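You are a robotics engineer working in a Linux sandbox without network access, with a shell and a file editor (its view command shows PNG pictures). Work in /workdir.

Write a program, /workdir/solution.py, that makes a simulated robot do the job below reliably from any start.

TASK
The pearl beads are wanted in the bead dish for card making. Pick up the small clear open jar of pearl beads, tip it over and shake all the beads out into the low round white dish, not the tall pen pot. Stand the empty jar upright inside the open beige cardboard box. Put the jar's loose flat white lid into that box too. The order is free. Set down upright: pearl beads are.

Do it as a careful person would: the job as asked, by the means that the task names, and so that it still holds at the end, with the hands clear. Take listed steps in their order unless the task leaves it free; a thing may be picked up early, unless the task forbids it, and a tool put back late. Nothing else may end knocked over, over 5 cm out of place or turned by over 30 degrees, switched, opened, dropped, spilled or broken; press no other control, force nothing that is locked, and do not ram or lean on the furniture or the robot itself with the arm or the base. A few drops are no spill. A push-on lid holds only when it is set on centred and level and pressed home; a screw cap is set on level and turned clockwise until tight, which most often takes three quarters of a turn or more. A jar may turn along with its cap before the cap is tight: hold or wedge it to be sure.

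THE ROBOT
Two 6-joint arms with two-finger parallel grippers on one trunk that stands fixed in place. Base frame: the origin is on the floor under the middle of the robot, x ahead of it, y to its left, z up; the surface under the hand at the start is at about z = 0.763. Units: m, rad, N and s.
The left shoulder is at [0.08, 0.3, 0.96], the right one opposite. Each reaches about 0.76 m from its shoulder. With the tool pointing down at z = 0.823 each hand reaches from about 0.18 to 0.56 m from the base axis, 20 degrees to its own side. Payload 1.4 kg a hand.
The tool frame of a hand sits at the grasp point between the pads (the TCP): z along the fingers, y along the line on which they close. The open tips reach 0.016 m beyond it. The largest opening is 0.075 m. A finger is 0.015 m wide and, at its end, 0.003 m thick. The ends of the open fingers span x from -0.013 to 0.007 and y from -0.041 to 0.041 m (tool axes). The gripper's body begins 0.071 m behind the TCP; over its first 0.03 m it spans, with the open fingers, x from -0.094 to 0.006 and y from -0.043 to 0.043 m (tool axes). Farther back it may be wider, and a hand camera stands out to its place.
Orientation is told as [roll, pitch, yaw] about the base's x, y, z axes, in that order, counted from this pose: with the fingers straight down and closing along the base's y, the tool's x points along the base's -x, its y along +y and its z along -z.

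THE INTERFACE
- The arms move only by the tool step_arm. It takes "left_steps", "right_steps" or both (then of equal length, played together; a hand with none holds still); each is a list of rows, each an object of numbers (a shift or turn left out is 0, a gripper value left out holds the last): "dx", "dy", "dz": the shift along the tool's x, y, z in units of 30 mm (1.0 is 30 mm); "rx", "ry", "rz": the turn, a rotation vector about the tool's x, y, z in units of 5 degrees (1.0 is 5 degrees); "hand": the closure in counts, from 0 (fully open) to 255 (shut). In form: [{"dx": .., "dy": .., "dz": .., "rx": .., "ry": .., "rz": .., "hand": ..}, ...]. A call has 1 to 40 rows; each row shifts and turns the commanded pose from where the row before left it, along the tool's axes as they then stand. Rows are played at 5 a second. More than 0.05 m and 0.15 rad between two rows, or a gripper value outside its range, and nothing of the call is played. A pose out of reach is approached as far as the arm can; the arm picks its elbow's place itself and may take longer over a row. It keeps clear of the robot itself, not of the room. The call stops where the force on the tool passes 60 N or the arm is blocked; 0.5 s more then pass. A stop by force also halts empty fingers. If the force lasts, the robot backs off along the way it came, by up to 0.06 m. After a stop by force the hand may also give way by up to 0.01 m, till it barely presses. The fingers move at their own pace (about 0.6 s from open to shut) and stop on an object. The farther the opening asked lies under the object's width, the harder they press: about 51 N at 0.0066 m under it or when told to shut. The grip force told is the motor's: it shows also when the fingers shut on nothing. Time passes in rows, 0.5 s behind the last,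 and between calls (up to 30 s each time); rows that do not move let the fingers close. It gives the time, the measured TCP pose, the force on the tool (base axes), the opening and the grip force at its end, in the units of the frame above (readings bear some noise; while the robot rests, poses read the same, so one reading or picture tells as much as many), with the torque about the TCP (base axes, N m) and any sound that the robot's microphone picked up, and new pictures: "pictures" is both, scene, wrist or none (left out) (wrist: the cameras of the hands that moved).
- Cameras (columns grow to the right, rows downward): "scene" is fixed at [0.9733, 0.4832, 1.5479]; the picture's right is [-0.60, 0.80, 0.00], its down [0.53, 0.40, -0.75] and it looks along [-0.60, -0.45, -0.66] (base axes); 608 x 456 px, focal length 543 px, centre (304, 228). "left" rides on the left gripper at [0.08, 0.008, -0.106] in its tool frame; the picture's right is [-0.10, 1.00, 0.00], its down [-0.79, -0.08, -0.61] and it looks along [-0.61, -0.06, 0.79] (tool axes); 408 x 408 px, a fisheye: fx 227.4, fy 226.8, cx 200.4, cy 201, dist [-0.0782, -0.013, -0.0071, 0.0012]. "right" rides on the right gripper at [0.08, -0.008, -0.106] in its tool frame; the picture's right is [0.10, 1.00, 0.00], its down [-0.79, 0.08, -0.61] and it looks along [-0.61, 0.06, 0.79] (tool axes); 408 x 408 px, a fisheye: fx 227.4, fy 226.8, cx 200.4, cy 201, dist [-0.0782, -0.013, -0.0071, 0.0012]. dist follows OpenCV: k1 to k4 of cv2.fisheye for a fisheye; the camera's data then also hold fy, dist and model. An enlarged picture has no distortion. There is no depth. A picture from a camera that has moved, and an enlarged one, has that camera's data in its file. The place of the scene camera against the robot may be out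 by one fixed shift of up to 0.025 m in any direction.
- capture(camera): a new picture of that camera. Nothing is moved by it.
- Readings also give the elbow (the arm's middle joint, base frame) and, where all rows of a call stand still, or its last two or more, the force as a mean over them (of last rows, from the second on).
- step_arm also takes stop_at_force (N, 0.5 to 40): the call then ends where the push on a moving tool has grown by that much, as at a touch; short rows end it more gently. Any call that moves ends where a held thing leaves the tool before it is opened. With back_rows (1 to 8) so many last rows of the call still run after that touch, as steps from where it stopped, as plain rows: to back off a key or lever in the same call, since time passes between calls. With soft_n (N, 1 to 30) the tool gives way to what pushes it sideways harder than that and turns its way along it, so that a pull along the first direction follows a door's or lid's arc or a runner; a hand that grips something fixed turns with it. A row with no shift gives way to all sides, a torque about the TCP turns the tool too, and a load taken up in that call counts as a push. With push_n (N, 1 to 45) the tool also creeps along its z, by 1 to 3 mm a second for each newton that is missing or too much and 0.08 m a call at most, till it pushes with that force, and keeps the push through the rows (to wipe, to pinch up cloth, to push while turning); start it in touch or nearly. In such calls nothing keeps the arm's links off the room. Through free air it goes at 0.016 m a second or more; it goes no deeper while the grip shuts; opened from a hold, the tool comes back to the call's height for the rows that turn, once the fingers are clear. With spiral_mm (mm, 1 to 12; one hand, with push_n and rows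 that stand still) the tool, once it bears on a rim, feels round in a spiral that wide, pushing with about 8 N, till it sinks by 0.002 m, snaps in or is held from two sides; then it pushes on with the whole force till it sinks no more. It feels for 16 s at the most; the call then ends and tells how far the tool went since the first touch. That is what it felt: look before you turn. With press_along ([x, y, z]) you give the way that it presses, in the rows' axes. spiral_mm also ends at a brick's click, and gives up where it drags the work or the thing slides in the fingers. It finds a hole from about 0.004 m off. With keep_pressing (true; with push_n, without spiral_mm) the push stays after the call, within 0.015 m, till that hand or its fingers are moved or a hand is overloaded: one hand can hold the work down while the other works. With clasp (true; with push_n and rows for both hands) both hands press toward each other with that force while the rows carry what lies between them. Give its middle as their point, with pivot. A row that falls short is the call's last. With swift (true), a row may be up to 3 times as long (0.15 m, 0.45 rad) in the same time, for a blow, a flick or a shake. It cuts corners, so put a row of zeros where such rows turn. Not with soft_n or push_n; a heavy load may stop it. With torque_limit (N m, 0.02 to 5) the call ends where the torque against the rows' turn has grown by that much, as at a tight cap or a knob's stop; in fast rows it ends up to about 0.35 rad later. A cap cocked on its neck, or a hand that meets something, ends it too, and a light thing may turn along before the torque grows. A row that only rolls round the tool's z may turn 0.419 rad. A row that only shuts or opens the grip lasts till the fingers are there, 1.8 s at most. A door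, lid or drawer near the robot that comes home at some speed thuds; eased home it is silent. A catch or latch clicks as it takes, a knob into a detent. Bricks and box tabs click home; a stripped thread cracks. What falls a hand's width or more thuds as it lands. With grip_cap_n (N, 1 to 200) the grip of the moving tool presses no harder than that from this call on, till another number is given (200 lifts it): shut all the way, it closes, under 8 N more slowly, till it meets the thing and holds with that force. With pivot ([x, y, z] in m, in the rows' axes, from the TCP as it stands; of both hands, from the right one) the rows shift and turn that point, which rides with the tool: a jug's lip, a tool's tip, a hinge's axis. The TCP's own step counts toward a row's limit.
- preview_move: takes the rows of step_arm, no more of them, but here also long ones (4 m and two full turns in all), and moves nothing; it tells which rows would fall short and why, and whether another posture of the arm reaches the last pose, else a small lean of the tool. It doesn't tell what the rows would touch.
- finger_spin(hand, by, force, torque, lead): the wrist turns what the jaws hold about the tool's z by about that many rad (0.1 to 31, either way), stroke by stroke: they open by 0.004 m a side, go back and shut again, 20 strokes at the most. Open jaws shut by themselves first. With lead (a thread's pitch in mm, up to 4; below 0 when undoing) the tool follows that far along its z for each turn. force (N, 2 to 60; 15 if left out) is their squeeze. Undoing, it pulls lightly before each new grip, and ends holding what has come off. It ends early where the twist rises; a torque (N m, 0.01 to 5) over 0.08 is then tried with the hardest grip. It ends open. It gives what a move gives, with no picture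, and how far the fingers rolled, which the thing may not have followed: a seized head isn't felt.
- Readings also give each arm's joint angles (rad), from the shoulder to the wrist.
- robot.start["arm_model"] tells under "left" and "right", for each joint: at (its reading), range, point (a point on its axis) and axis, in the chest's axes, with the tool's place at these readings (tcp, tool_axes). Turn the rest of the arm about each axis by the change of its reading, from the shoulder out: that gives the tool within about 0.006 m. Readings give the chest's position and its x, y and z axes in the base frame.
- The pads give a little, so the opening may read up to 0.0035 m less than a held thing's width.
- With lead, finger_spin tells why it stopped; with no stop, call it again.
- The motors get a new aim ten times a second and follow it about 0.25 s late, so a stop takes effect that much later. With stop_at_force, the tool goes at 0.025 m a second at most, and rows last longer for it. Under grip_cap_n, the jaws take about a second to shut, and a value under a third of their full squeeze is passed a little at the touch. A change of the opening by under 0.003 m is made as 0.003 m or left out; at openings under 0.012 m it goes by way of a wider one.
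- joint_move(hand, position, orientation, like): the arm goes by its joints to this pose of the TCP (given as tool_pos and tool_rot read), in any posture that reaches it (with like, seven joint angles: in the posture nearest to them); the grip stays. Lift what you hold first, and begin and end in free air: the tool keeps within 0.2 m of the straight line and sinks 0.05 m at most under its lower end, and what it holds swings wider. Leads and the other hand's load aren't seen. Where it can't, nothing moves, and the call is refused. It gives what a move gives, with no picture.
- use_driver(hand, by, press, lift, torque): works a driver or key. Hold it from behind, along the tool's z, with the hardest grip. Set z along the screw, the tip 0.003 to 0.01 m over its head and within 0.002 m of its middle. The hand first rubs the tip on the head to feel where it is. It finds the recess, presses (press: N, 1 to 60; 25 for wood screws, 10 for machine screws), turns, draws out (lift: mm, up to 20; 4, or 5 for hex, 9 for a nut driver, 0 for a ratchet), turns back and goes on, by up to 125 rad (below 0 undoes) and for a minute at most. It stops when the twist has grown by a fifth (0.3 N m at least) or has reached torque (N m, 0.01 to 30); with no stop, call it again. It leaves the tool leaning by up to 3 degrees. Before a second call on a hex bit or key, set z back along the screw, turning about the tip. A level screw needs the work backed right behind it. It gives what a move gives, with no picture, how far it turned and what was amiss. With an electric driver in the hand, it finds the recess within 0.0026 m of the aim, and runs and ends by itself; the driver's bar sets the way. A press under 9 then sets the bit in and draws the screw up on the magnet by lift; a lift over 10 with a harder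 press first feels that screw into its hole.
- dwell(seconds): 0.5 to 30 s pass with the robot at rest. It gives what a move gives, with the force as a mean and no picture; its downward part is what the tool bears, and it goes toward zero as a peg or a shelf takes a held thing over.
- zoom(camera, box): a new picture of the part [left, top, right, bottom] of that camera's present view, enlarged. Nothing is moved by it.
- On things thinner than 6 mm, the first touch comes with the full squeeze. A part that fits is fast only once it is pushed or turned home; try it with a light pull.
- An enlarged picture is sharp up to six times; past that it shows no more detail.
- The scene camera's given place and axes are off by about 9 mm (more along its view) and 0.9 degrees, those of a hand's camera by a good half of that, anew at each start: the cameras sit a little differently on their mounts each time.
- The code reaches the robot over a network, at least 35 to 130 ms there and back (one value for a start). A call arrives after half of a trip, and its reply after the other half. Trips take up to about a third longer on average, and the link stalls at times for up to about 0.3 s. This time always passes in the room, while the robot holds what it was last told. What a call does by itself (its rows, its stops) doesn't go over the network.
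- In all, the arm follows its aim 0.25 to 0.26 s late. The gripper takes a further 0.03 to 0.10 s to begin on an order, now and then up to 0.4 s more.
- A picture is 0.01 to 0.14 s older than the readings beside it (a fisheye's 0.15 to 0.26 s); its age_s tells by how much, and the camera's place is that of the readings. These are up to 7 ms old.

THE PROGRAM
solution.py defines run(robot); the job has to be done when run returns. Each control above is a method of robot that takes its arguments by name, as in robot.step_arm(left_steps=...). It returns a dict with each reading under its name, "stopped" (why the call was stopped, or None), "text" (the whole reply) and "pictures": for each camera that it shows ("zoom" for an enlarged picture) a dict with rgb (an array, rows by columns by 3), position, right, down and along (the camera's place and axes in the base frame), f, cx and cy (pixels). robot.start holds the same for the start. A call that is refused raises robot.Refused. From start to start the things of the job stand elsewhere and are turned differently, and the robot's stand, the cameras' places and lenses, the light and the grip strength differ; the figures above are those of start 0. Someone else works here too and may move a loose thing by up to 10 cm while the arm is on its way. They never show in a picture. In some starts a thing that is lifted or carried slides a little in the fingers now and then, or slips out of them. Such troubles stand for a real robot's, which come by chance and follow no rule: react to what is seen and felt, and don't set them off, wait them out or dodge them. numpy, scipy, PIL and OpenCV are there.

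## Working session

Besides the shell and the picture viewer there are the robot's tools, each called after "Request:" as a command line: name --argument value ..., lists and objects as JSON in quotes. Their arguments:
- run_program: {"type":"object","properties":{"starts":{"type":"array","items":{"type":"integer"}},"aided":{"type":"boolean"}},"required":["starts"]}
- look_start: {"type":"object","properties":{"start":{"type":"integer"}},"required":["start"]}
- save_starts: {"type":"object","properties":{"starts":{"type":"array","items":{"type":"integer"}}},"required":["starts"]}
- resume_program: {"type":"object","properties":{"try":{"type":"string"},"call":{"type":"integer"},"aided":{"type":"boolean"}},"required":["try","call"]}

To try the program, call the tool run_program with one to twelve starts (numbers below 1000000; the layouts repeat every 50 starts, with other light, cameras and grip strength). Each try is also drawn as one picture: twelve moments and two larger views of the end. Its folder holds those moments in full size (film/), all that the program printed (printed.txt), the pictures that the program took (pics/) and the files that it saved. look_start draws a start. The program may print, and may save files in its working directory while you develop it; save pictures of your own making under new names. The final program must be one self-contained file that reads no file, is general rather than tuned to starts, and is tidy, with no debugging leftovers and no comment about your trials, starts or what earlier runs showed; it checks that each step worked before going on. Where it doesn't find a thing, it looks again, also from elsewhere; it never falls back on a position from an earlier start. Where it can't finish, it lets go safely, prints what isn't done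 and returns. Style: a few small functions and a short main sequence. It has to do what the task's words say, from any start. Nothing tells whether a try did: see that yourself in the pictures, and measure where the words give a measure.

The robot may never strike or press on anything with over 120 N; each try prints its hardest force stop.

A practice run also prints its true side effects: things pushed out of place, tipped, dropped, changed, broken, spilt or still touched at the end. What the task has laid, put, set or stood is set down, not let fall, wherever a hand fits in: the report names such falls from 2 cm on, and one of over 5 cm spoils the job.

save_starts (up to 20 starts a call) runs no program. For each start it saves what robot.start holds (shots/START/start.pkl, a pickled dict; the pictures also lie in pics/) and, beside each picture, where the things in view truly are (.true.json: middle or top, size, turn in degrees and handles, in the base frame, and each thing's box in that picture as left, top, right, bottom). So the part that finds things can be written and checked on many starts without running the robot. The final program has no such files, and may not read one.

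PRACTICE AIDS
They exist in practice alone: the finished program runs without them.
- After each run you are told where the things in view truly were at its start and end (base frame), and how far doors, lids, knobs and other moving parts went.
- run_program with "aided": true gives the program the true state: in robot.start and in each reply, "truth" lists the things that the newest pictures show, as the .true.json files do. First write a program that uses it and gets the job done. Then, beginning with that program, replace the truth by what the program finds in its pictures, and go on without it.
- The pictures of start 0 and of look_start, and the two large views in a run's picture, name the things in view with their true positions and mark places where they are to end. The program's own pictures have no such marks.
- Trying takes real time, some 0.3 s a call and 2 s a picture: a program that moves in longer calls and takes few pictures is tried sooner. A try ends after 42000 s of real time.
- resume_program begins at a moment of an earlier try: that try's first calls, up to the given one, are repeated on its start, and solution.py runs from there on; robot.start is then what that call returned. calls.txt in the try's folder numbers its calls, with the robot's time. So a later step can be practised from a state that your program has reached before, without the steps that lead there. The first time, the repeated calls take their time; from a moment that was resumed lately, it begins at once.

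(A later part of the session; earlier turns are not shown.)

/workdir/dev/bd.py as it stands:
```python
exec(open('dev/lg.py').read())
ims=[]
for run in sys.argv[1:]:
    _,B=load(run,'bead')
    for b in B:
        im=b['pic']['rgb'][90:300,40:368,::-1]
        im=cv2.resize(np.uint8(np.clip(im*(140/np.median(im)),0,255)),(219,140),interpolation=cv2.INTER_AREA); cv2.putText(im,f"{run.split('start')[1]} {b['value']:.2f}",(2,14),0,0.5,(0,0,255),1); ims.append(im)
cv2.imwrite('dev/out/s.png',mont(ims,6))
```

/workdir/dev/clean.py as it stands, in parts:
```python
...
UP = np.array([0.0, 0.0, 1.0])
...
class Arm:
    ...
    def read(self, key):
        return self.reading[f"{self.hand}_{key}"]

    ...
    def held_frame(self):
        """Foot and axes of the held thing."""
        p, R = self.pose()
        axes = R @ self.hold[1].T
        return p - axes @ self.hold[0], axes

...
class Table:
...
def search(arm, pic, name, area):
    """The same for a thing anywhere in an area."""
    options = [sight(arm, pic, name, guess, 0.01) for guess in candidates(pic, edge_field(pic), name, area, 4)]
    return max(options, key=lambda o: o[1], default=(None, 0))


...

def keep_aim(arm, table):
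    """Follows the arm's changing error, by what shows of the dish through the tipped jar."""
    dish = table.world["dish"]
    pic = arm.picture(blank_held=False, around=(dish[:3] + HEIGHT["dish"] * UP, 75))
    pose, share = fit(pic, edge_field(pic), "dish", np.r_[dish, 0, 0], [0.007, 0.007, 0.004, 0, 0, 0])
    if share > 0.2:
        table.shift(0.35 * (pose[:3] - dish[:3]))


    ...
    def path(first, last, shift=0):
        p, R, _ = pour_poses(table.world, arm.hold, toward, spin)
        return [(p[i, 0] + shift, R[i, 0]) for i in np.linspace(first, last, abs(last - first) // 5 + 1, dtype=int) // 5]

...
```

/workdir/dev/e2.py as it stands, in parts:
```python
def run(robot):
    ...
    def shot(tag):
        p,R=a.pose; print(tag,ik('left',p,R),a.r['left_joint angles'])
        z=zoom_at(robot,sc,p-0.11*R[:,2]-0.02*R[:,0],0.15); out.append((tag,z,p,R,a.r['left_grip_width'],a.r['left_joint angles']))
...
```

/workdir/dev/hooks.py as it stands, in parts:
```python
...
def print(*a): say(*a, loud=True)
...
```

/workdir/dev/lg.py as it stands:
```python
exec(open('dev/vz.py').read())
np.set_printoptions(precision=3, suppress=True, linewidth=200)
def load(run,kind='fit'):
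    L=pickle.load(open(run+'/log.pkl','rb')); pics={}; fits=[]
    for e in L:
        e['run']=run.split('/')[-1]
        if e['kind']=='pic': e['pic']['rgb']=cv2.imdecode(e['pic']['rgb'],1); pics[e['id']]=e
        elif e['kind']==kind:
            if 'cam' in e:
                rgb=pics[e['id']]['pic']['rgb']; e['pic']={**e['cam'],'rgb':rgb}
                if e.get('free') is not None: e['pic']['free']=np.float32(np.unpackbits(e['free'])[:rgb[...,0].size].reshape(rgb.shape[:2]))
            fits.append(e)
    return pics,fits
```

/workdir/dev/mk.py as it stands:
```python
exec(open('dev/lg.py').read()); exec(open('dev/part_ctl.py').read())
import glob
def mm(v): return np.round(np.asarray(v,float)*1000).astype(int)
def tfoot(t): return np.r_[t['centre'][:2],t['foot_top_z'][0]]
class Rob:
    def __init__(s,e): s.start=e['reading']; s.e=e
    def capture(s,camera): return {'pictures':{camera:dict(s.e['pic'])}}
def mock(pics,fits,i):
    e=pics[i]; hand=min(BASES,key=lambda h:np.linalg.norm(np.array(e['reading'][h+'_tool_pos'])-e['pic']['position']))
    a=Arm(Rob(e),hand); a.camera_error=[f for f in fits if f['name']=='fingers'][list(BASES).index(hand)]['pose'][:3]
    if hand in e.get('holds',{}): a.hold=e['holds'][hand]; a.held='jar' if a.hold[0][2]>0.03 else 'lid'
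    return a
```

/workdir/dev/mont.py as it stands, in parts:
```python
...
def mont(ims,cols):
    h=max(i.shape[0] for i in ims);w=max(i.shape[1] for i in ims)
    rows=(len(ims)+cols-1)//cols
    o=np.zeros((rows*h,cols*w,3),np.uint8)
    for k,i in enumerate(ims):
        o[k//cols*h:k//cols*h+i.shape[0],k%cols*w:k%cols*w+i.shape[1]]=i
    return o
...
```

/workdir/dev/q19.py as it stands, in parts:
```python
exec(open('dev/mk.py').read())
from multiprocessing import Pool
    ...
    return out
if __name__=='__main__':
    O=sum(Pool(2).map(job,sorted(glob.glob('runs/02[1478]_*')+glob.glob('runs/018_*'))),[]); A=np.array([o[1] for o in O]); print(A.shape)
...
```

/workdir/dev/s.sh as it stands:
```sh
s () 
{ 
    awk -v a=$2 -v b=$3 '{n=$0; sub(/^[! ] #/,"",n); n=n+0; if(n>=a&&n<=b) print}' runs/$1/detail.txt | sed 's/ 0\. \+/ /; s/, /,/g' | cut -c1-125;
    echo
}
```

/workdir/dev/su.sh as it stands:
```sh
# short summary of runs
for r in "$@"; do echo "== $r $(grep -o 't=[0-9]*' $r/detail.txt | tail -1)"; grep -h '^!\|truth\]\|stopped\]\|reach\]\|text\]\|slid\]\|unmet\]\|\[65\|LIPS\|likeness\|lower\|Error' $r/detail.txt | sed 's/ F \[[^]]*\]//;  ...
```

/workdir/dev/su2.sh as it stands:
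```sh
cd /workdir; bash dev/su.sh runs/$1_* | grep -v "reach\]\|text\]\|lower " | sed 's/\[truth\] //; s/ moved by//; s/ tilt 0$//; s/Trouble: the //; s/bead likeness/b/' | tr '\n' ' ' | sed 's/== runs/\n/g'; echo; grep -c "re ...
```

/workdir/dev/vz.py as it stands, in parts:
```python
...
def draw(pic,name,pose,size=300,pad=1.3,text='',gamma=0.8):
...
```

Request:
run_program --starts '[211,212,213,214,215,216,217,218,219,220,221,222]' --aided true

```text
start 211: the program ran to its end; ended at 225 s after 141 calls; force stops 0; side effects: none; picture: runs/029_start211/film.png
truly, at the start (base frame, m): pearl beads jar middle [0.524, 0.076, 0.794], turned -162.0 degrees; bead dish middle [0.474, 0.389, 0.784], turned 166.0 degrees; card box top [0.582, -0.11, 0.763], turned 157.0 degrees; jar lid middle [0.486, 0.196, 0.767], turned -83.0 degrees; card box middle [0.582, -0.11, 0.791], turned 157.0 degrees; cover of the winter card middle [0.75, 0.409, 0.765], turned to -0.0 degrees (shut 0.0, open 170.0); gift tag middle [0.797, 0.257, 0.771], turned -117.0 degrees; craft mat middle [0.799, 0.435, 0.763], turned -83.0 degrees
truly, at the end (base frame, m): pearl beads jar middle [0.576, -0.163, 0.798], turned -179.0 degrees; bead dish middle [0.474, 0.389, 0.784], turned 166.0 degrees; card box top [0.585, -0.109, 0.763], turned 157.0 degrees; jar lid middle [0.621, -0.099, 0.771], turned -132.0 degrees; card box middle [0.585, -0.109, 0.791], turned 157.0 degrees
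truly, parts that move: cover of the winter card turns from 0 (shut) to 170 (open) degrees: -0 at the start, -0 to -0 on the way, -0 at the end; press cover plate turns from 0 (shut) to 108 (open) degrees: 0 at the start, 0 to 0 on the way, 0 at the end; press bed slides from 0 (shut) to 250 (open) mm: 0 at the start, 0 to 0 on the way, 0 at the end; press crank turns from 0 (shut) to 1800 (open) degrees: 0 at the start, 0 to 0 on the way, 0 at the end; press roller turns from 0 (shut) to 360 (open) degrees: -0 at the start, -0 to -0 on the way, -0 at the end; roller bearings slides from 0 (shut) to 3 (open) mm: -0 at the start, -0 to -0 on the way, -0 at the end
#15 Trouble: the lid stands elsewhere

start 212: the program ran to its end; ended at 274 s after 178 calls; force stops 0; side effects: none; picture: runs/029_start212/film.png
truly, at the start (base frame, m): pearl beads jar middle [0.617, -0.05, 0.797], turned 138.0 degrees; bead dish middle [0.485, 0.206, 0.787], turned 1.0 degrees; card box top [0.47, -0.206, 0.766], turned 1.0 degrees; jar lid middle [0.421, 0.093, 0.77], turned -90.0 degrees; card box middle [0.47, -0.206, 0.794], turned 1.0 degrees; cover of the winter card middle [0.709, 0.271, 0.768], turned to -0.0 degrees (shut 0.0, open 170.0); paper sheet middle [0.643, 0.547, 0.766], its own corners [[0.623, 0.674, 0.764], [0.519, 0.58, 0.764], [0.664, 0.42, 0.767], [0.768, 0.513, 0.767]], 100% lying open; paper sheet middle [0.646, 0.551, 0.766], its own corners [[0.623, 0.678, 0.765], [0.521, 0.582, 0.765], [0.669, 0.425, 0.768], [0.771, 0.521, 0.768]], 100% lying open; press cover plate middle [0.761, -0.398, 0.807], turned to 0.0 degrees (shut 0.0, open 108.0); craft mat middle [0.762, 0.291, 0.766], turned -90.0 degrees; press bed middle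 [0.764, -0.397, 0.799], slid to 0.0 (shut 0.0, open 0.25); gift tag middle [0.737, 0.115, 0.774], turned -124.0 degrees; gift tag middle [0.759, 0.427, 0.777], turned -77.0 degrees; gift tag middle [0.833, 0.356, 0.774], turned -70.0 degrees
truly, at the end (base frame, m): pearl beads jar middle [0.473, -0.263, 0.801], turned -177.0 degrees; bead dish middle [0.485, 0.206, 0.787], turned 1.0 degrees; card box top [0.471, -0.206, 0.766], turned 1.0 degrees; jar lid middle [0.463, -0.178, 0.774], turned -121.0 degrees; card box middle [0.471, -0.206, 0.794], turned 1.0 degrees
truly, parts that move: cover of the winter card turns from 0 (shut) to 170 (open) degrees: -0 at the start, -0 to -0 on the way, -0 at the end; press cover plate turns from 0 (shut) to 108 (open) degrees: 0 at the start, 0 to 0 on the way, 0 at the end; press bed slides from 0 (shut) to 250 (open) mm: 0 at the start, 0 to 0 on the way, 0 at the end; press crank turns from 0 (shut) to 1800 (open) degrees: 0 at the start, 0 to 0 on the way, 0 at the end; roller bearings slides from 0 (shut) to 3 (open) mm: -0 at the start, -0 to -0 on the way, -0 at the end; press roller turns from 0 (shut) to 360 (open) degrees: -0 at the start, -0 to -0 on the way, -0 at the end
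#62 Trouble: the jar slipped

start 213: the program ran to its end; ended at 251 s after 172 calls; force stops 0; side effects: none; picture: runs/029_start213/film.png
truly, at the start (base frame, m): pearl beads jar middle [0.628, -0.048, 0.792], turned -83.0 degrees; bead dish middle [0.499, 0.206, 0.782], turned -100.0 degrees; card box top [0.593, -0.244, 0.76], turned -176.0 degrees; jar lid middle [0.477, 0.054, 0.765], turned -93.0 degrees; card box middle [0.593, -0.244, 0.789], turned -176.0 degrees; paper sheet middle [0.722, 0.497, 0.76], its own corners [[0.708, 0.625, 0.759], [0.6, 0.537, 0.759], [0.736, 0.369, 0.762], [0.844, 0.457, 0.762]], 100% lying open; paper sheet middle [0.725, 0.501, 0.761], its own corners [[0.708, 0.629, 0.759], [0.602, 0.538, 0.759], [0.742, 0.374, 0.762], [0.848, 0.464, 0.762]], 100% lying open; cover of the winter card middle [0.774, 0.219, 0.762], turned to -0.0 degrees (shut 0.0, open 170.0); press cover plate middle [0.792, -0.453, 0.801], turned to 0.0 degrees (shut 0.0, open 108.0); press bed middle [0.795, -0.452, 0.793], slid to 0.0 (shut 0.0, open 0.25)
truly, at the end (base frame, m): pearl beads jar middle [0.635, -0.282, 0.796], turned -131.0 degrees; bead dish middle [0.499, 0.206, 0.782], turned -100.0 degrees; card box top [0.593, -0.244, 0.76], turned -176.0 degrees; jar lid middle [0.581, -0.217, 0.769], turned -124.0 degrees; card box middle [0.593, -0.244, 0.789], turned -176.0 degrees
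truly, parts that move: cover of the winter card turns from 0 (shut) to 170 (open) degrees: -0 at the start, -0 to -0 on the way, -0 at the end; press cover plate turns from 0 (shut) to 108 (open) degrees: 0 at the start, 0 to 0 on the way, 0 at the end; press bed slides from 0 (shut) to 250 (open) mm: 0 at the start, 0 to 0 on the way, 0 at the end; press crank turns from 0 (shut) to 1800 (open) degrees: 0 at the start, 0 to 0 on the way, 0 at the end; roller bearings slides from 0 (shut) to 3 (open) mm: -0 at the start, -0 to -0 on the way, -0 at the end; press roller turns from 0 (shut) to 360 (open) degrees: -0 at the start, -0 to -0 on the way, -0 at the end

start 214: the program ran to its end; ended at 204 s after 130 calls; force stops 0; side effects: none; picture: runs/029_start214/film.png
truly, at the start (base frame, m): pearl beads jar middle [0.569, 0.063, 0.787], turned -17.0 degrees; bead dish middle [0.429, 0.277, 0.777], turned -117.0 degrees; card box top [0.592, -0.144, 0.755], turned 50.0 degrees; jar lid middle [0.423, 0.075, 0.76], turned -87.0 degrees; card box middle [0.592, -0.144, 0.784], turned 50.0 degrees; cover of the winter card middle [0.702, 0.268, 0.757], turned to -0.0 degrees (shut 0.0, open 170.0); paper sheet middle [0.623, 0.54, 0.756], its own corners [[0.596, 0.666, 0.754], [0.497, 0.567, 0.754], [0.649, 0.415, 0.757], [0.748, 0.513, 0.757]], 100% lying open; paper sheet middle [0.625, 0.545, 0.756], its own corners [[0.596, 0.67, 0.754], [0.499, 0.569, 0.754], [0.655, 0.42, 0.757], [0.752, 0.52, 0.757]], 100% lying open; craft mat middle [0.754, 0.291, 0.755], turned -87.0 degrees; gift tag middle [0.744, 0.426, 0.766], turned -74.0 degrees; gift tag middle [0.738, 0.114, 0.764], turned -121.0 degrees; press cover plate middle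 [0.788, -0.397, 0.796], turned to 0.0 degrees (shut 0.0, open 108.0); press bed middle [0.791, -0.396, 0.788], slid to 0.0 (shut 0.0, open 0.25); gift tag middle [0.822, 0.359, 0.763], turned -67.0 degrees
truly, at the end (base frame, m): pearl beads jar middle [0.573, -0.125, 0.791], turned -36.0 degrees; bead dish middle [0.429, 0.277, 0.777], turned -117.0 degrees; card box top [0.592, -0.144, 0.755], turned 50.0 degrees; jar lid middle [0.618, -0.164, 0.764], turned -96.0 degrees; card box middle [0.592, -0.144, 0.784], turned 50.0 degrees; paper sheet middle [0.623, 0.54, 0.756], its own corners [[0.596, 0.666, 0.754], [0.497, 0.567, 0.754], [0.649, 0.415, 0.757], [0.748, 0.513, 0.757]], 100% lying open; paper sheet middle [0.625, 0.545, 0.756], its own corners [[0.596, 0.67, 0.754], [0.499, 0.569, 0.754], [0.655, 0.42, 0.757], [0.752, 0.52, 0.757]], 100% lying open
truly, parts that move: cover of the winter card turns from 0 (shut) to 170 (open) degrees: -0 at the start, -0 to -0 on the way, -0 at the end; press cover plate turns from 0 (shut) to 108 (open) degrees: 0 at the start, 0 to 0 on the way, 0 at the end; press bed slides from 0 (shut) to 250 (open) mm: 0 at the start, 0 to 0 on the way, 0 at the end; press crank turns from 0 (shut) to 1800 (open) degrees: 0 at the start, 0 to 0 on the way, 0 at the end; press roller turns from 0 (shut) to 360 (open) degrees: -0 at the start, -0 to -0 on the way, -0 at the end; floating hinge of the press cover slides from 0 (shut) to 1 (open) mm: -0.3 at the start, -0.3 to -0.3 on the way, -0.3 at the end; roller bearings slides from 0 (shut) to 3 (open) mm: -0 at the start, -0 to -0 on the way, -0 at the end

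start 215: the program ran to its end; ended at 196 s after 128 calls; force stops 0; side effects: none; picture: runs/029_start215/film.png
truly, at the start (base frame, m): pearl beads jar middle [0.599, 0.049, 0.79], turned -10.0 degrees; bead dish middle [0.464, 0.289, 0.78], turned 175.0 degrees; card box top [0.475, -0.209, 0.759], turned -29.0 degrees; jar lid middle [0.485, 0.071, 0.763], turned -88.0 degrees; card box middle [0.475, -0.209, 0.787], turned -29.0 degrees; cover of the winter card middle [0.768, 0.259, 0.761], turned to -0.0 degrees (shut 0.0, open 170.0); paper sheet middle [0.693, 0.532, 0.759], its own corners [[0.669, 0.658, 0.757], [0.568, 0.562, 0.757], [0.718, 0.406, 0.76], [0.819, 0.503, 0.76]], 100% lying open; paper sheet middle [0.696, 0.537, 0.759], its own corners [[0.669, 0.662, 0.758], [0.57, 0.563, 0.758], [0.723, 0.411, 0.761], [0.822, 0.51, 0.761]], 100% lying open; craft mat middle [0.82, 0.28, 0.759], turned -88.0 degrees; gift tag middle [0.812, 0.416, 0.769], turned -75.0 degrees
truly, at the end (base frame, m): pearl beads jar middle [0.476, -0.262, 0.794], turned -24.0 degrees; bead dish middle [0.464, 0.289, 0.78], turned 175.0 degrees; card box top [0.475, -0.21, 0.759], turned -29.0 degrees; jar lid middle [0.502, -0.189, 0.767], turned -140.0 degrees; card box middle [0.475, -0.21, 0.787], turned -29.0 degrees
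truly, parts that move: cover of the winter card turns from 0 (shut) to 170 (open) degrees: -0 at the start, -0 to -0 on the way, -0 at the end; press cover plate turns from 0 (shut) to 108 (open) degrees: 0 at the start, 0 to 0 on the way, 0 at the end; press bed slides from 0 (shut) to 250 (open) mm: 0 at the start, 0 to 0 on the way, 0 at the end

start 216: the program ran to its end; ended at 278 s after 182 calls; force stops 0; side effects: none; picture: runs/029_start216/film.png
truly, at the start (base frame, m): pearl beads jar middle [0.553, 0.089, 0.788], turned 119.0 degrees; bead dish middle [0.428, 0.285, 0.778], turned 148.0 degrees; card box top [0.627, -0.122, 0.757], turned -130.0 degrees; jar lid middle [0.463, 0.092, 0.761], turned -89.0 degrees; card box middle [0.627, -0.122, 0.785], turned -130.0 degrees; cover of the winter card middle [0.745, 0.279, 0.759], turned to -0.0 degrees (shut 0.0, open 170.0); paper sheet middle [0.672, 0.552, 0.757], its own corners [[0.648, 0.679, 0.756], [0.547, 0.582, 0.756], [0.696, 0.426, 0.759], [0.797, 0.523, 0.759]], 100% lying open; paper sheet middle [0.674, 0.557, 0.757], its own corners [[0.648, 0.683, 0.756], [0.549, 0.584, 0.756], [0.701, 0.431, 0.759], [0.8, 0.53, 0.759]], 100% lying open; craft mat middle [0.797, 0.3, 0.757], turned -89.0 degrees; gift tag middle [0.778, 0.123, 0.765], turned -122.0 degrees; gift tag middle [0.79, 0.436, 0.768], turned -75.0 degrees; press cover plate middle [0.818, -0.388, 0.798], turned to 0.0 degrees (shut 0.0, open 108.0); press bed middle [0.82, -0.387, 0.79], slid to 0.0 (shut 0.0, open 0.25)
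truly, at the end (base frame, m): pearl beads jar middle [0.646, -0.172, 0.792], turned 109.0 degrees; bead dish middle [0.428, 0.285, 0.778], turned 148.0 degrees; card box top [0.621, -0.123, 0.757], turned -129.0 degrees; jar lid middle [0.625, -0.093, 0.765], turned -77.0 degrees; card box middle [0.621, -0.123, 0.785], turned -129.0 degrees
truly, parts that move: cover of the winter card turns from 0 (shut) to 170 (open) degrees: -0 at the start, -0 to -0 on the way, -0 at the end; press cover plate turns from 0 (shut) to 108 (open) degrees: 0 at the start, 0 to 0 on the way, 0 at the end; press bed slides from 0 (shut) to 250 (open) mm: 0 at the start, 0 to 0 on the way, 0 at the end; press crank turns from 0 (shut) to 1800 (open) degrees: 0 at the start, 0 to 0 on the way, 0 at the end; press roller turns from 0 (shut) to 360 (open) degrees: -0 at the start, -0 to -0 on the way, -0 at the end; floating hinge of the press cover slides from 0 (shut) to 1 (open) mm: -0.3 at the start, -0.3 to -0.3 on the way, -0.3 at the end; roller bearings slides from 0 (shut) to 3 (open) mm: -0 at the start, -0 to -0 on the way, -0 at the end
#129 Trouble: the jar is not where it was

start 217: the program ran to its end; ended at 264 s after 175 calls; force stops 0; side effects: none; picture: runs/029_start217/film.png
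truly, at the start (base frame, m): pearl beads jar middle [0.583, -0.03, 0.79], turned 11.0 degrees; bead dish middle [0.403, 0.183, 0.78], turned 22.0 degrees; card box top [0.521, -0.212, 0.758], turned -7.0 degrees; jar lid middle [0.414, 0.075, 0.763], turned -87.0 degrees; card box middle [0.521, -0.212, 0.787], turned -7.0 degrees; cover of the winter card middle [0.694, 0.268, 0.76], turned to -0.0 degrees (shut 0.0, open 170.0); paper sheet middle [0.615, 0.539, 0.759], its own corners [[0.588, 0.665, 0.757], [0.489, 0.567, 0.757], [0.641, 0.414, 0.76], [0.74, 0.512, 0.76]], 100% lying open; paper sheet middle [0.617, 0.544, 0.759], its own corners [[0.588, 0.669, 0.757], [0.491, 0.569, 0.757], [0.646, 0.419, 0.76], [0.743, 0.519, 0.76]], 100% lying open; craft mat middle [0.745, 0.29, 0.758], turned -87.0 degrees; gift tag middle [0.736, 0.425, 0.769], turned -74.0 degrees; gift tag middle [0.729, 0.112, 0.767], turned -121.0 degrees; press cover plate middle [0.778, -0.398, 0.799], turned to 0.0 degrees (shut 0.0, open 108.0); press bed middle [0.78, -0.397, 0.791], slid to 0.0 (shut 0.0, open 0.25); gift tag middle [0.814, 0.358, 0.766], turned -67.0 degrees
truly, at the end (base frame, m): pearl beads jar middle [0.514, -0.272, 0.794], turned 62.0 degrees; bead dish middle [0.403, 0.183, 0.78], turned 22.0 degrees; card box top [0.523, -0.213, 0.758], turned -7.0 degrees; jar lid middle [0.525, -0.184, 0.767], turned -155.0 degrees; card box middle [0.523, -0.213, 0.787], turned -7.0 degrees
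truly, parts that move: cover of the winter card turns from 0 (shut) to 170 (open) degrees: -0 at the start, -0 to -0 on the way, -0 at the end; press cover plate turns from 0 (shut) to 108 (open) degrees: 0 at the start, 0 to 0 on the way, 0 at the end; press bed slides from 0 (shut) to 250 (open) mm: 0 at the start, 0 to 0 on the way, 0 at the end; press crank turns from 0 (shut) to 1800 (open) degrees: 0 at the start, 0 to 0 on the way, 0 at the end; press roller turns from 0 (shut) to 360 (open) degrees: -0 at the start, -0 to -0 on the way, -0 at the end; roller bearings slides from 0 (shut) to 3 (open) mm: -0 at the start, -0 to -0 on the way, -0 at the end
#129 Trouble: the jar is not where it was

start 218: the program ran to its end; ended at 268 s after 173 calls; force stops 0; side effects: none; picture: runs/029_start218/film.png
truly, at the start (base frame, m): pearl beads jar middle [0.613, 0.014, 0.801], turned -116.0 degrees; bead dish middle [0.391, 0.296, 0.791], turned -22.0 degrees; card box top [0.527, -0.283, 0.77], turned -61.0 degrees; jar lid middle [0.449, 0.088, 0.774], turned -91.0 degrees; card box middle [0.527, -0.283, 0.798], turned -61.0 degrees; cover of the winter card middle [0.739, 0.264, 0.772], turned to -0.0 degrees (shut 0.0, open 170.0); paper sheet middle [0.676, 0.54, 0.77], its own corners [[0.657, 0.668, 0.768], [0.552, 0.575, 0.768], [0.695, 0.413, 0.771], [0.8, 0.506, 0.771]], 100% lying open; paper sheet middle [0.679, 0.545, 0.77], its own corners [[0.657, 0.672, 0.769], [0.554, 0.577, 0.769], [0.701, 0.418, 0.772], [0.803, 0.513, 0.772]], 100% lying open; press cover plate middle [0.786, -0.405, 0.811], turned to 0.0 degrees (shut 0.0, open 108.0); craft mat middle [0.792, 0.284, 0.77], turned -91.0 degrees; press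 bed middle [0.788, -0.404, 0.803], slid to 0.0 (shut 0.0, open 0.25); gift tag middle [0.79, 0.419, 0.78], turned -77.0 degrees; gift tag middle [0.766, 0.108, 0.778], turned -124.0 degrees
truly, at the end (base frame, m): pearl beads jar middle [0.483, -0.314, 0.805], turned -137.0 degrees; bead dish middle [0.391, 0.296, 0.791], turned -22.0 degrees; card box top [0.526, -0.283, 0.77], turned -61.0 degrees; jar lid middle [0.557, -0.287, 0.778], turned 179.0 degrees; card box middle [0.526, -0.283, 0.798], turned -61.0 degrees
truly, parts that move: cover of the winter card turns from 0 (shut) to 170 (open) degrees: -0 at the start, -0 to -0 on the way, -0 at the end; press cover plate turns from 0 (shut) to 108 (open) degrees: 0 at the start, 0 to 0 on the way, 0 at the end; press bed slides from 0 (shut) to 250 (open) mm: 0 at the start, 0 to 0 on the way, 0 at the end; floating hinge of the press cover slides from 0 (shut) to 1 (open) mm: -0.3 at the start, -0.3 to -0.3 on the way, -0.3 at the end; press crank turns from 0 (shut) to 1800 (open) degrees: 0 at the start, 0 to 0 on the way, 0 at the end; press roller turns from 0 (shut) to 360 (open) degrees: -0 at the start, -0 to -0 on the way, -0 at the end; roller bearings slides from 0 (shut) to 3 (open) mm: -0 at the start, -0 to -0 on the way, -0 at the end

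start 219: the program ran to its end; ended at 256 s after 158 calls; force stops 0; side effects: none; picture: runs/029_start219/film.png
truly, at the start (base frame, m): pearl beads jar middle [0.6, 0.01, 0.782], turned -178.0 degrees; bead dish middle [0.369, 0.277, 0.772], turned -86.0 degrees; card box top [0.464, -0.179, 0.75], turned 172.0 degrees; jar lid middle [0.421, 0.171, 0.755], turned -85.0 degrees; card box middle [0.464, -0.179, 0.779], turned 172.0 degrees; cover of the winter card middle [0.692, 0.375, 0.753], turned to -0.0 degrees (shut 0.0, open 170.0); gift tag middle [0.734, 0.222, 0.759], turned -119.0 degrees; craft mat middle [0.742, 0.4, 0.751], turned -85.0 degrees; paper sheet middle [0.601, 0.644, 0.751], its own corners [[0.569, 0.768, 0.749], [0.475, 0.666, 0.749], [0.633, 0.519, 0.752], [0.728, 0.622, 0.752]], 100% lying open; press cover plate middle [0.805, -0.286, 0.792], turned to 0.0 degrees (shut 0.0, open 108.0); gift tag middle [0.727, 0.535, 0.761], turned -71.0 degrees; press bed middle [0.808, -0.285, 0.784], slid to 0.0 (shut 0.0, open 0.25); paper sheet middle [0.604, 0.648, 0.751], its own corners [[0.569, 0.772, 0.75], [0.477, 0.668, 0.75], [0.638, 0.525, 0.753], [0.731, 0.629, 0.753]], 100% lying open; gift tag middle [0.812, 0.257, 0.76], turned -126.0 degrees
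truly, at the end (base frame, m): pearl beads jar middle [0.467, -0.24, 0.786], turned -154.0 degrees; bead dish middle [0.369, 0.277, 0.772], turned -86.0 degrees; card box top [0.464, -0.179, 0.75], turned 172.0 degrees; jar lid middle [0.474, -0.154, 0.759], turned -130.0 degrees; card box middle [0.464, -0.179, 0.779], turned 172.0 degrees
truly, parts that move: cover of the winter card turns from 0 (shut) to 170 (open) degrees: -0 at the start, -0 to -0 on the way, -0 at the end; press cover plate turns from 0 (shut) to 108 (open) degrees: 0 at the start, 0 to 0 on the way, 0 at the end; press bed slides from 0 (shut) to 250 (open) mm: 0 at the start, 0 to 0 on the way, 0 at the end; press crank turns from 0 (shut) to 1800 (open) degrees: 0 at the start, 0 to 0 on the way, 0 at the end; press roller turns from 0 (shut) to 360 (open) degrees: -0 at the start, -0 to -0 on the way, -0 at the end; floating hinge of the press cover slides from 0 (shut) to 1 (open) mm: -0.3 at the start, -0.3 to -0.3 on the way, -0.3 at the end

start 220: the program ran to its end; ended at 257 s after 162 calls; force stops 0; side effects: none; picture: runs/029_start220/film.png
truly, at the start (base frame, m): pearl beads jar middle [0.551, 0.049, 0.796], turned -111.0 degrees; bead dish middle [0.307, 0.203, 0.786], turned -68.0 degrees; card box top [0.415, -0.198, 0.765], turned 168.0 degrees; jar lid middle [0.41, 0.084, 0.769], turned -89.0 degrees; card box middle [0.415, -0.198, 0.793], turned 168.0 degrees; cover of the winter card middle [0.694, 0.27, 0.767], turned to -0.0 degrees (shut 0.0, open 170.0); paper sheet middle [0.621, 0.544, 0.765], its own corners [[0.598, 0.67, 0.763], [0.496, 0.574, 0.763], [0.645, 0.417, 0.766], [0.746, 0.513, 0.766]], 100% lying open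; paper sheet middle [0.624, 0.548, 0.765], its own corners [[0.598, 0.674, 0.764], [0.499, 0.576, 0.764], [0.65, 0.422, 0.767], [0.75, 0.521, 0.767]], 100% lying open; craft mat middle [0.746, 0.291, 0.765], turned -89.0 degrees; gift tag middle [0.74, 0.426, 0.775], turned -75.0 degrees; press cover plate middle [0.763, -0.398, 0.806], turned to 0.0 degrees (shut 0.0, open 108.0); gift tag middle [0.726, 0.114, 0.773], turned -123.0 degrees; press bed middle [0.766, -0.397, 0.798], slid to 0.0 (shut 0.0, open 0.25); gift tag middle [0.816, 0.358, 0.773], turned -69.0 degrees
truly, at the end (base frame, m): pearl beads jar middle [0.405, -0.262, 0.8], turned -71.0 degrees; bead dish middle [0.307, 0.203, 0.786], turned -68.0 degrees; card box top [0.416, -0.198, 0.765], turned 168.0 degrees; jar lid middle [0.434, -0.177, 0.773], turned -131.0 degrees; card box middle [0.416, -0.198, 0.793], turned 168.0 degrees; paper sheet middle [0.621, 0.544, 0.765], its own corners [[0.598, 0.67, 0.763], [0.496, 0.574, 0.763], [0.645, 0.417, 0.766], [0.746, 0.513, 0.766]], 100% lying open; paper sheet middle [0.624, 0.548, 0.765], its own corners [[0.598, 0.674, 0.764], [0.499, 0.576, 0.764], [0.65, 0.422, 0.767], [0.75, 0.521, 0.767]], 100% lying open
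truly, parts that move: cover of the winter card turns from 0 (shut) to 170 (open) degrees: -0 at the start, -0 to -0 on the way, -0 at the end; press cover plate turns from 0 (shut) to 108 (open) degrees: 0 at the start, 0 to 0 on the way, 0 at the end; press bed slides from 0 (shut) to 250 (open) mm: 0 at the start, 0 to 0 on the way, 0 at the end

start 221: the program ran to its end; ended at 201 s after 130 calls; force stops 0; side effects: none; picture: runs/029_start221/film.png
truly, at the start (base frame, m): pearl beads jar middle [0.459, 0.022, 0.792], turned -109.0 degrees; bead dish middle [0.348, 0.241, 0.782], turned 137.0 degrees; card box top [0.391, -0.168, 0.761], turned -131.0 degrees; jar lid middle [0.433, 0.102, 0.765], turned -93.0 degrees; card box middle [0.391, -0.168, 0.789], turned -131.0 degrees; cover of the winter card middle [0.73, 0.265, 0.763], turned to -0.0 degrees (shut 0.0, open 170.0); press cover plate middle [0.747, -0.406, 0.802], turned to 0.0 degrees (shut 0.0, open 108.0); press bed middle [0.749, -0.405, 0.794], slid to 0.0 (shut 0.0, open 0.25); paper sheet middle [0.679, 0.544, 0.761], its own corners [[0.666, 0.672, 0.76], [0.557, 0.584, 0.76], [0.693, 0.416, 0.763], [0.801, 0.504, 0.763]], 100% lying open; paper sheet middle [0.682, 0.548, 0.761], its own corners [[0.666, 0.676, 0.76], [0.559, 0.586, 0.76], [0.699, 0.421, 0.763], [0.805, 0.511, 0.763]], 100% lying open; craft mat middle [0.784, 0.282, 0.761], turned -93.0 degrees; gift tag middle [0.75, 0.108, 0.769], turned -127.0 degrees; gift tag middle [0.788, 0.418, 0.772], turned -80.0 degrees
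truly, at the end (base frame, m): pearl beads jar middle [0.421, -0.205, 0.796], turned -176.0 degrees; bead dish middle [0.348, 0.241, 0.782], turned 137.0 degrees; card box top [0.391, -0.167, 0.761], turned -131.0 degrees; jar lid middle [0.361, -0.139, 0.769], turned -61.0 degrees; card box middle [0.391, -0.167, 0.789], turned -131.0 degrees
truly, parts that move: cover of the winter card turns from 0 (shut) to 170 (open) degrees: -0 at the start, -0 to -0 on the way, -0 at the end; press cover plate turns from 0 (shut) to 108 (open) degrees: 0 at the start, 0 to 0 on the way, 0 at the end; press bed slides from 0 (shut) to 250 (open) mm: 0 at the start, 0 to 0 on the way, 0 at the end

start 222: the program ran to its end; ended at 219 s after 136 calls; force stops 0; side effects: none; picture: runs/029_start222/film.png
truly, at the start (base frame, m): pearl beads jar middle [0.671, 0.116, 0.783], turned 177.0 degrees; bead dish middle [0.446, 0.322, 0.773], turned 144.0 degrees; card box top [0.539, -0.102, 0.751], turned 146.0 degrees; jar lid middle [0.48, 0.181, 0.756], turned -85.0 degrees; card box middle [0.539, -0.102, 0.78], turned 146.0 degrees; cover of the winter card middle [0.75, 0.385, 0.753], turned to -0.0 degrees (shut 0.0, open 170.0); winter card middle [0.75, 0.385, 0.753], turned -85.0 degrees; gift tag middle [0.793, 0.231, 0.759], turned -119.0 degrees; craft mat middle [0.801, 0.409, 0.751], turned -85.0 degrees
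truly, at the end (base frame, m): pearl beads jar middle [0.523, -0.141, 0.787], turned 149.0 degrees; bead dish middle [0.446, 0.322, 0.773], turned 144.0 degrees; card box top [0.536, -0.099, 0.751], turned 147.0 degrees; jar lid middle [0.565, -0.088, 0.76], turned -94.0 degrees; card box middle [0.536, -0.099, 0.78], turned 147.0 degrees
truly, parts that move: cover of the winter card turns from 0 (shut) to 170 (open) degrees: -0 at the start, -0 to -0 on the way, -0 at the end; press cover plate turns from 0 (shut) to 108 (open) degrees: 0 at the start, 0 to 0 on the way, 0 at the end; press bed slides from 0 (shut) to 250 (open) mm: 0 at the start, 0 to 0 on the way, 0 at the end; press crank turns from 0 (shut) to 1800 (open) degrees: 0 at the start, 0 to 0 on the way, 0 at the end
#15 Trouble: the lid stands elsewhere
```

```bash
cd /workdir && bash dev/su2.sh 029; python dev/bd.py runs/029_*
```

```text
/029_start211 t=210 ! #15 lid stands elsewhere #55 lid [-3,-5,0] #114 b 0.22 #120 b 0.32 #121 LIPS [(102,-25,-7,16),(116,-26,-7,38),(128,-22,-10,45)] #130 jar [0,-3,-3] 
/029_start212 t=265 #25 [slid] lid [12,1,3] tilt 0.0 #62 [stopped] stopped in row 14 (left hand): the held thing left the tool; the commanded pose is now the measured one ! #62 jar slipped #85 [slid] jar [1,0,-7] tilt 0.0 #116 b 0.74 #122 b 0.29 #123 LIPS [(101,-19,0,16),(116,-18,1,27),(131,-12,0,45)] #168 jar [-3,0,0] 
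/029_start213 t=242 #104 b 0.16 #110 b 0.1 #111 LIPS [(100,-16,-5,19),(115,-16,-8,27),(130,-10,-10,47)] #120 jar [0,-3,-1] #160 jar [2,1,-2] 
/029_start214 t=188 #101 b 0.12 #107 b 0.13 #108 LIPS [(101,-23,4,14),(115,-23,9,32),(128,-22,11,41)] #118 jar [4,-1,-3] 
/029_start215 t=183 #101 b 0.16 #107 b 0.17 #108 LIPS [(100,-16,4,25),(115,-14,6,33),(130,-8,8,54)] #110 [slid] jar [1,0,3] tilt 0.0 #117 jar [5,0,-3] 
/029_start216 t=269 #41 lid [-9,-2,0] #41 box [-8,-2,0] #100 b 0.17 #106 b 0.15 #107 LIPS [(100,-18,-9,24),(115,-20,-7,43),(127,-18,-12,56)] #114 jar [3,0,-2] #128 jar [60,7,0] ! #129 jar is not where it was #150 [unmet] pick [-2,-2,-9] #155 [unmet] pick [2,1,6] #170 jar [2,0,-2] #171 jar [-5,3,0] 
/029_start217 t=254 #98 b 0.17 #104 b 0.15 #105 LIPS [(100,-20,-1,16),(115,-20,2,27),(130,-15,1,48)] #125 jar [59,29,0] ! #129 jar is not where it was #164 jar [-3,0,0] 
/029_start218 t=260 #111 b 0.28 #117 b 0.26 #118 LIPS [(100,-20,6,19),(115,-17,6,30),(130,-11,9,51)] #127 jar [2,1,-2] 
/029_start219 t=245 #98 b 0.16 #104 b 0.19 #105 LIPS [(97,-19,-3,16),(113,-17,-3,26),(129,-14,-5,49)] #111 jar [2,-1,-2] #131 jar [2,-2,0] #146 jar [-3,0,0] 
/029_start220 t=249 #100 b 0.11 #106 b 0.11 #107 LIPS [(99,-31,-7,5),(115,-31,-13,12),(131,-33,-21,32)] 
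/029_start221 t=187 #99 b 0.11 #105 b 0.09 #106 LIPS [(98,-24,3,15),(113,-24,5,28),(129,-21,2,50)] #119 jar [1,0,-3] #120 jar [-7,3,0] 
/029_start222 t=205 ! #15 lid stands elsewhere #50 lid [-4,4,0] #50 box [-3,3,0] #109 b 0.17 #115 b 0.18 #116 LIPS [(99,-20,-2,15),(114,-20,-4,25),(130,-15,-3,49)] 
runs/029_start213/detail.txt:1 l 3/4/4; j 8/4/6; l 3/4/1; j 1/0/2; j 6/4/3; l 1/4/0; j 10/-1/4; j 3/3/5; l 2/4/1; j 8/2/8; l 1/4/2; j 9/4/6; l 3/4/2; j 10/0/3; j 3/4/4; l 3/4/1; j 1/-1/3; j 3/4/3; l 5/4/1; j 8/-1/4; j 1/4/2; l 3/3/3; j 4/-1/4; j 4/3/3; l 0/4/1; j -20/0/3; j -6/4/2; l 2/4/3; j 11/3/5; l 3/3/2; j 6/4/3; 
```

View /workdir/dev/out/s.png

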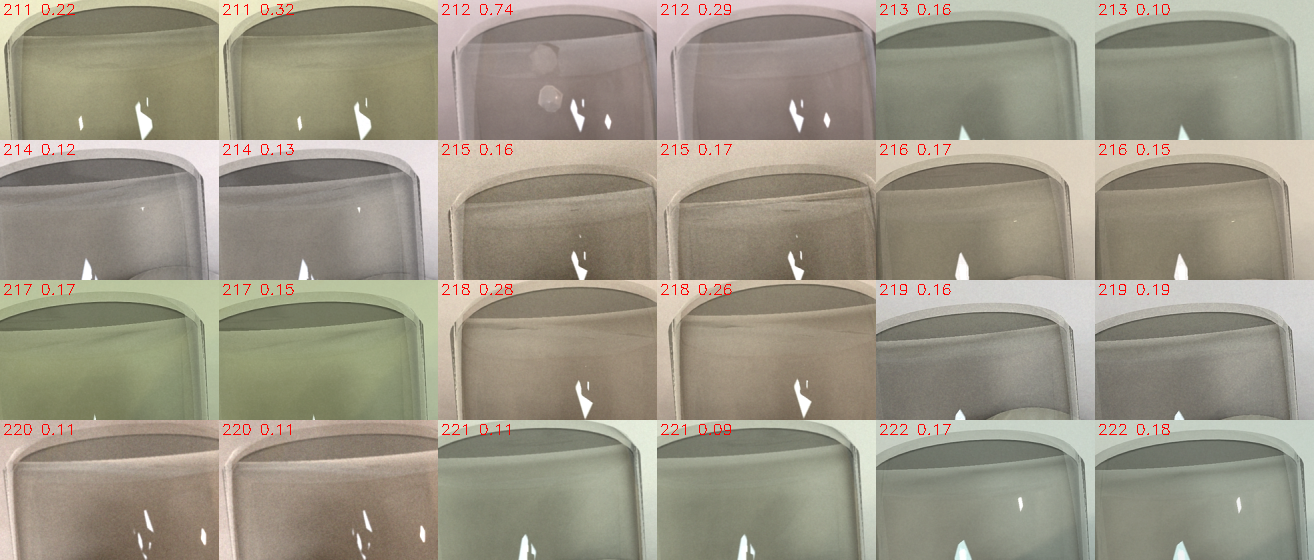

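```bash
cd /workdir && . dev/s.sh; s 029_start220 55 107 | grep -v check_hold; cat > dev/q20.py <<'E'
exec(open('dev/mk.py').read())
def samples(pattern):
    for run in sorted(glob.glob(pattern)):
        pics,fits=load(run)
        for f in fits:
            if f['who']!='keep_aim': continue
            e=pics[f['id']]; a=mock(pics,fits,f['id'])
            fo,ax=a.held_frame(); z=ax[:,2]; u=z*[1,1,0]/np.hypot(*z[:2]); t=np.arccos(z[2]); B=np.array([u,np.cross(UP,u),UP])
            lip=fo+0.066*z+0.025*(u*np.cos(t)-UP*np.sin(t))
            j,d=e['truth']['jar'],e['truth']['dish']; q=np.radians(j['tilt'])
            tl=np.subtract(j['centre'],d['centre'])+0.033*(u*np.sin(q)+UP*np.cos(q))+0.025*(u*np.cos(q)-UP*np.sin(q))+0.023*UP
            yield dict(run=run[5:],f=f,arm=a,pic=f['pic'],aim=f['guess'],true=lip-tl,B=B,tilt=round(np.degrees(t)),lip=lip)
if __name__=='__main__':
    ims=[]
    for s in samples(sys.argv[1]):
        print(s['tilt'],round(s['f']['share'],2),'prior',mm(s['B']@(s['aim'][:3]-s['true'])),'fit',mm(s['B']@(s['f']['pose'][:3]-s['true'])),np.round(s['arm'].read('joint angles'),2))
        ims.append(draw(s['pic'],'dish',s['f']['pose'],320,1.15))
    cv2.imwrite('dev/out/s.png',mont(ims,5))
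E
python dev/q20.py runs/029_start220
```

```text
  #59 sight<home_in<pick jar 0.59 d=[-10,2,-1] [0.  2.  5.3] off [2,6,-21]
  #62 sight<home_in<pick jar 0.50 d=[-4,-1,1] [0.  2.3 3.7] off [7,3,-20]
  #65 t=93.1 fingers left 0 w=0.0558 F=[0.8,0.5,-0.3]
  #68   hold jar bel-true [10,0,-18] tilt bel 1 true 1
  #68 POUR left 0 (np.float64(0.0192378301962117),np.float64(-99.42086691220966),np.int64(15))
  #71   hold jar bel-true [7,13,-7] tilt bel 49 true 50
  #73 sight<home_in<pour dish 0.51 d=[-9,24,23] [0.  4.  4.5] off [-1,26,3]
  #73   => pour dish 0.54 d [1,15,16] off [9,17,-3]
  #73   => home_in dish 0.5 d [-10,2,24] off [3,24,4]
  #73   => home_in dish 0.54 d [21,-10,16] off [9,17,-4]
  #73   => home_in dish 0.3 d [2,2,0] off [5,-86,-20]
  #73   => home_in dish 0.3 d [3,-1,0] off [-9,-119,-20]
  #75 sight<home_in<pour dish 0.52 d=[-8,7,5] [ -0.9  2.4] off [1,23,1]
  #75   => pour dish 0.52 d [-3,8,6] off [6,25,2]
  #82 keep_aim<pour<next_step dish 0.38 d=[-1,-5,-2] [0. 0.] 
  #84 keep_aim<pour<next_step dish 0.36 d=[3,-6,1] [0. 0.] 
  #86 keep_aim<pour<next_step dish 0.31 d=[4,-1,1] [0. 0.] 
  #88 keep_aim<pour<next_step dish 0.30 d=[4,-9,-6] [0. 0.] 
  #90 keep_aim<pour<next_step dish 0.28 d=[3,-13,6] [0. 0.] 
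  #99 pre
  #100 bead likeness 0.11
  #105   hold jar bel-true [7,10,-1] tilt bel 76 true 77
  #106 bead likeness 0.11
  #107 LIPS [(99,-31,-7,5),(115,-31,-13,12),(131,-33,-21,32)]
  #107 plan_put ['left','jar'] 16 [0.422 0.096 0.765] -17.383465247019327

80 0.38 prior [-15  -5   2] fit [-10  -5   0] [ 0.52  0.11  0.    2.41  0.55  2.04 -1.14]
85 0.36 prior [-12  -7  -1] fit [-7 -3  0] [ 0.58  0.2   0.    2.38  0.56  2.12 -1.06]
90 0.31 prior [-12  -8  -3] fit [-11  -3  -2] [ 0.62  0.27  0.    2.34  0.58  2.2  -1.01]
95 0.3 prior [-12  -7  -4] fit [ -4  -2 -10] [ 0.66  0.34  0.    2.31  0.62  2.27 -0.96]
100 0.28 prior [-10  -7  -8] fit [ 2 -2 -1] [ 0.7   0.42  0.    2.26  0.68  2.34 -0.89]
```

View /workdir/dev/out/s.png

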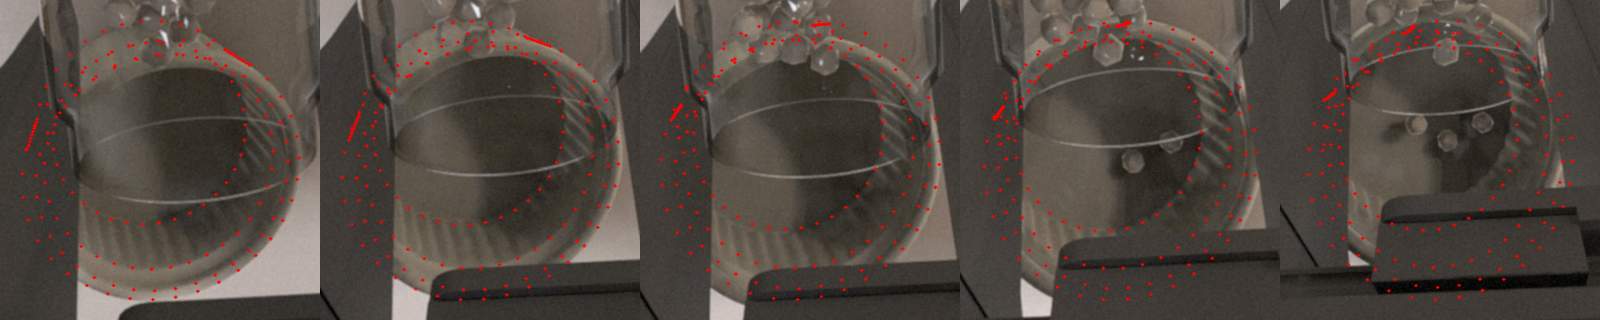

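```bash
cd /workdir && cat > dev/q21.py <<'E'
exec(open('dev/q20.py').read().split("if __name__")[0]); import re,os
rows=[]
for run in sorted(glob.glob('runs/02[789]_*')+glob.glob('runs/03[0-9]_*')):
    if not os.path.exists(run+'/detail.txt'): continue
    S=list(samples(run))[:5]; L=np.array(eval(re.search(r'LIPS (\[.*\])',open(run+'/detail.txt').read()).group(1)),float)
    if len(S)<5: continue
    B=S[0]['B']; o=S[0]['aim'][:3]
    true=[B@(s['true']-o)*1000 for s in S]; fits=[B@(s['f']['pose'][:3]-o)*1000 for s in S]
    final=B@(S[-1]['aim'][:3]+0.35*(S[-1]['f']['pose'][:3]-S[-1]['aim'][:3])-o)*1000
    later=[final[:2]+[-20,0]-L[1,1:3],final[:2]+[-16,0]-L[2,1:3]]
    rows.append((run[5:],np.array(true),np.array(fits),np.array(later)))
pickle.dump(rows,open('dev/out/aim.pkl','wb'))
T=np.array([r[1] for r in rows]); F=np.array([r[2] for r in rows]); Lt=np.array([r[3] for r in rows])
rms=lambda x: np.round(np.sqrt((x**2).mean(0)),1)
print(len(T),'true rms',rms(T).tolist(),'later',rms(Lt).tolist()); print('fit err',rms(F-T).tolist(),'mean',np.round((F-T).mean((0,1)),1))
for g in (0.35,0.5,0.7):
    est=np.zeros((len(T),3))
    for k in range(5): est+=g*(F[:,k]-est)
    print(g,'100:',rms(est-T[:,4]),[(x,rms(est[:,:2]*x-Lt[:,0]).tolist(),rms(est[:,:2]*x-Lt[:,1]).tolist()) for x in (1,1.3,1.6)])
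for ax in (0,1):
    for j in (0,1):
        X=np.c_[F[:,:2,ax].mean(1),F[:,2:,ax].mean(1)]; c=np.linalg.lstsq(X,Lt[:,j,ax],rcond=None)[0]; r=X@c-Lt[:,j,ax]; print(ax,j,np.round(c,2),rms(r),np.abs(r).max().round())
E
python dev/q21.py
```

```text
36 true rms [[3.8, 4.2, 4.5], [3.7, 4.6, 4.6], [3.9, 5.0, 5.0], [4.1, 5.4, 5.3], [4.2, 6.0, 5.4]] later [[5.7, 8.1], [7.5, 10.3]]
fit err [[3.4, 5.0, 4.3], [2.8, 4.8, 4.5], [3.2, 5.3, 4.8], [3.3, 5.3, 6.3], [3.1, 5.5, 5.7]] mean [-0.8 -0.2  3. ]
0.35 100: [2.6 5.1 5.2] [(1, [4.0, 6.8], [5.7, 9.3]), (1.3, [3.7, 7.3], [5.3, 9.7]), (1.6, [3.7, 8.2], [5.0, 10.3])]
0.5 100: [2.6 5.3 5.3] [(1, [3.8, 6.9], [5.4, 9.2]), (1.3, [3.6, 7.6], [5.0, 9.8]), (1.6, [3.7, 8.7], [4.8, 10.6])]
0.7 100: [2.7 5.4 5.5] [(1, [3.7, 6.8], [5.2, 9.1]), (1.3, [3.7, 7.7], [4.8, 9.7]), (1.6, [4.0, 8.9], [4.7, 10.7])]
0 0 [-0.15  1.58] 3.6 8.0
0 1 [-0.19  2.09] 4.8 10.0
1 0 [-0.89  1.49] 6.3 15.0
1 1 [-1.54  2.06] 8.2 22.0
```

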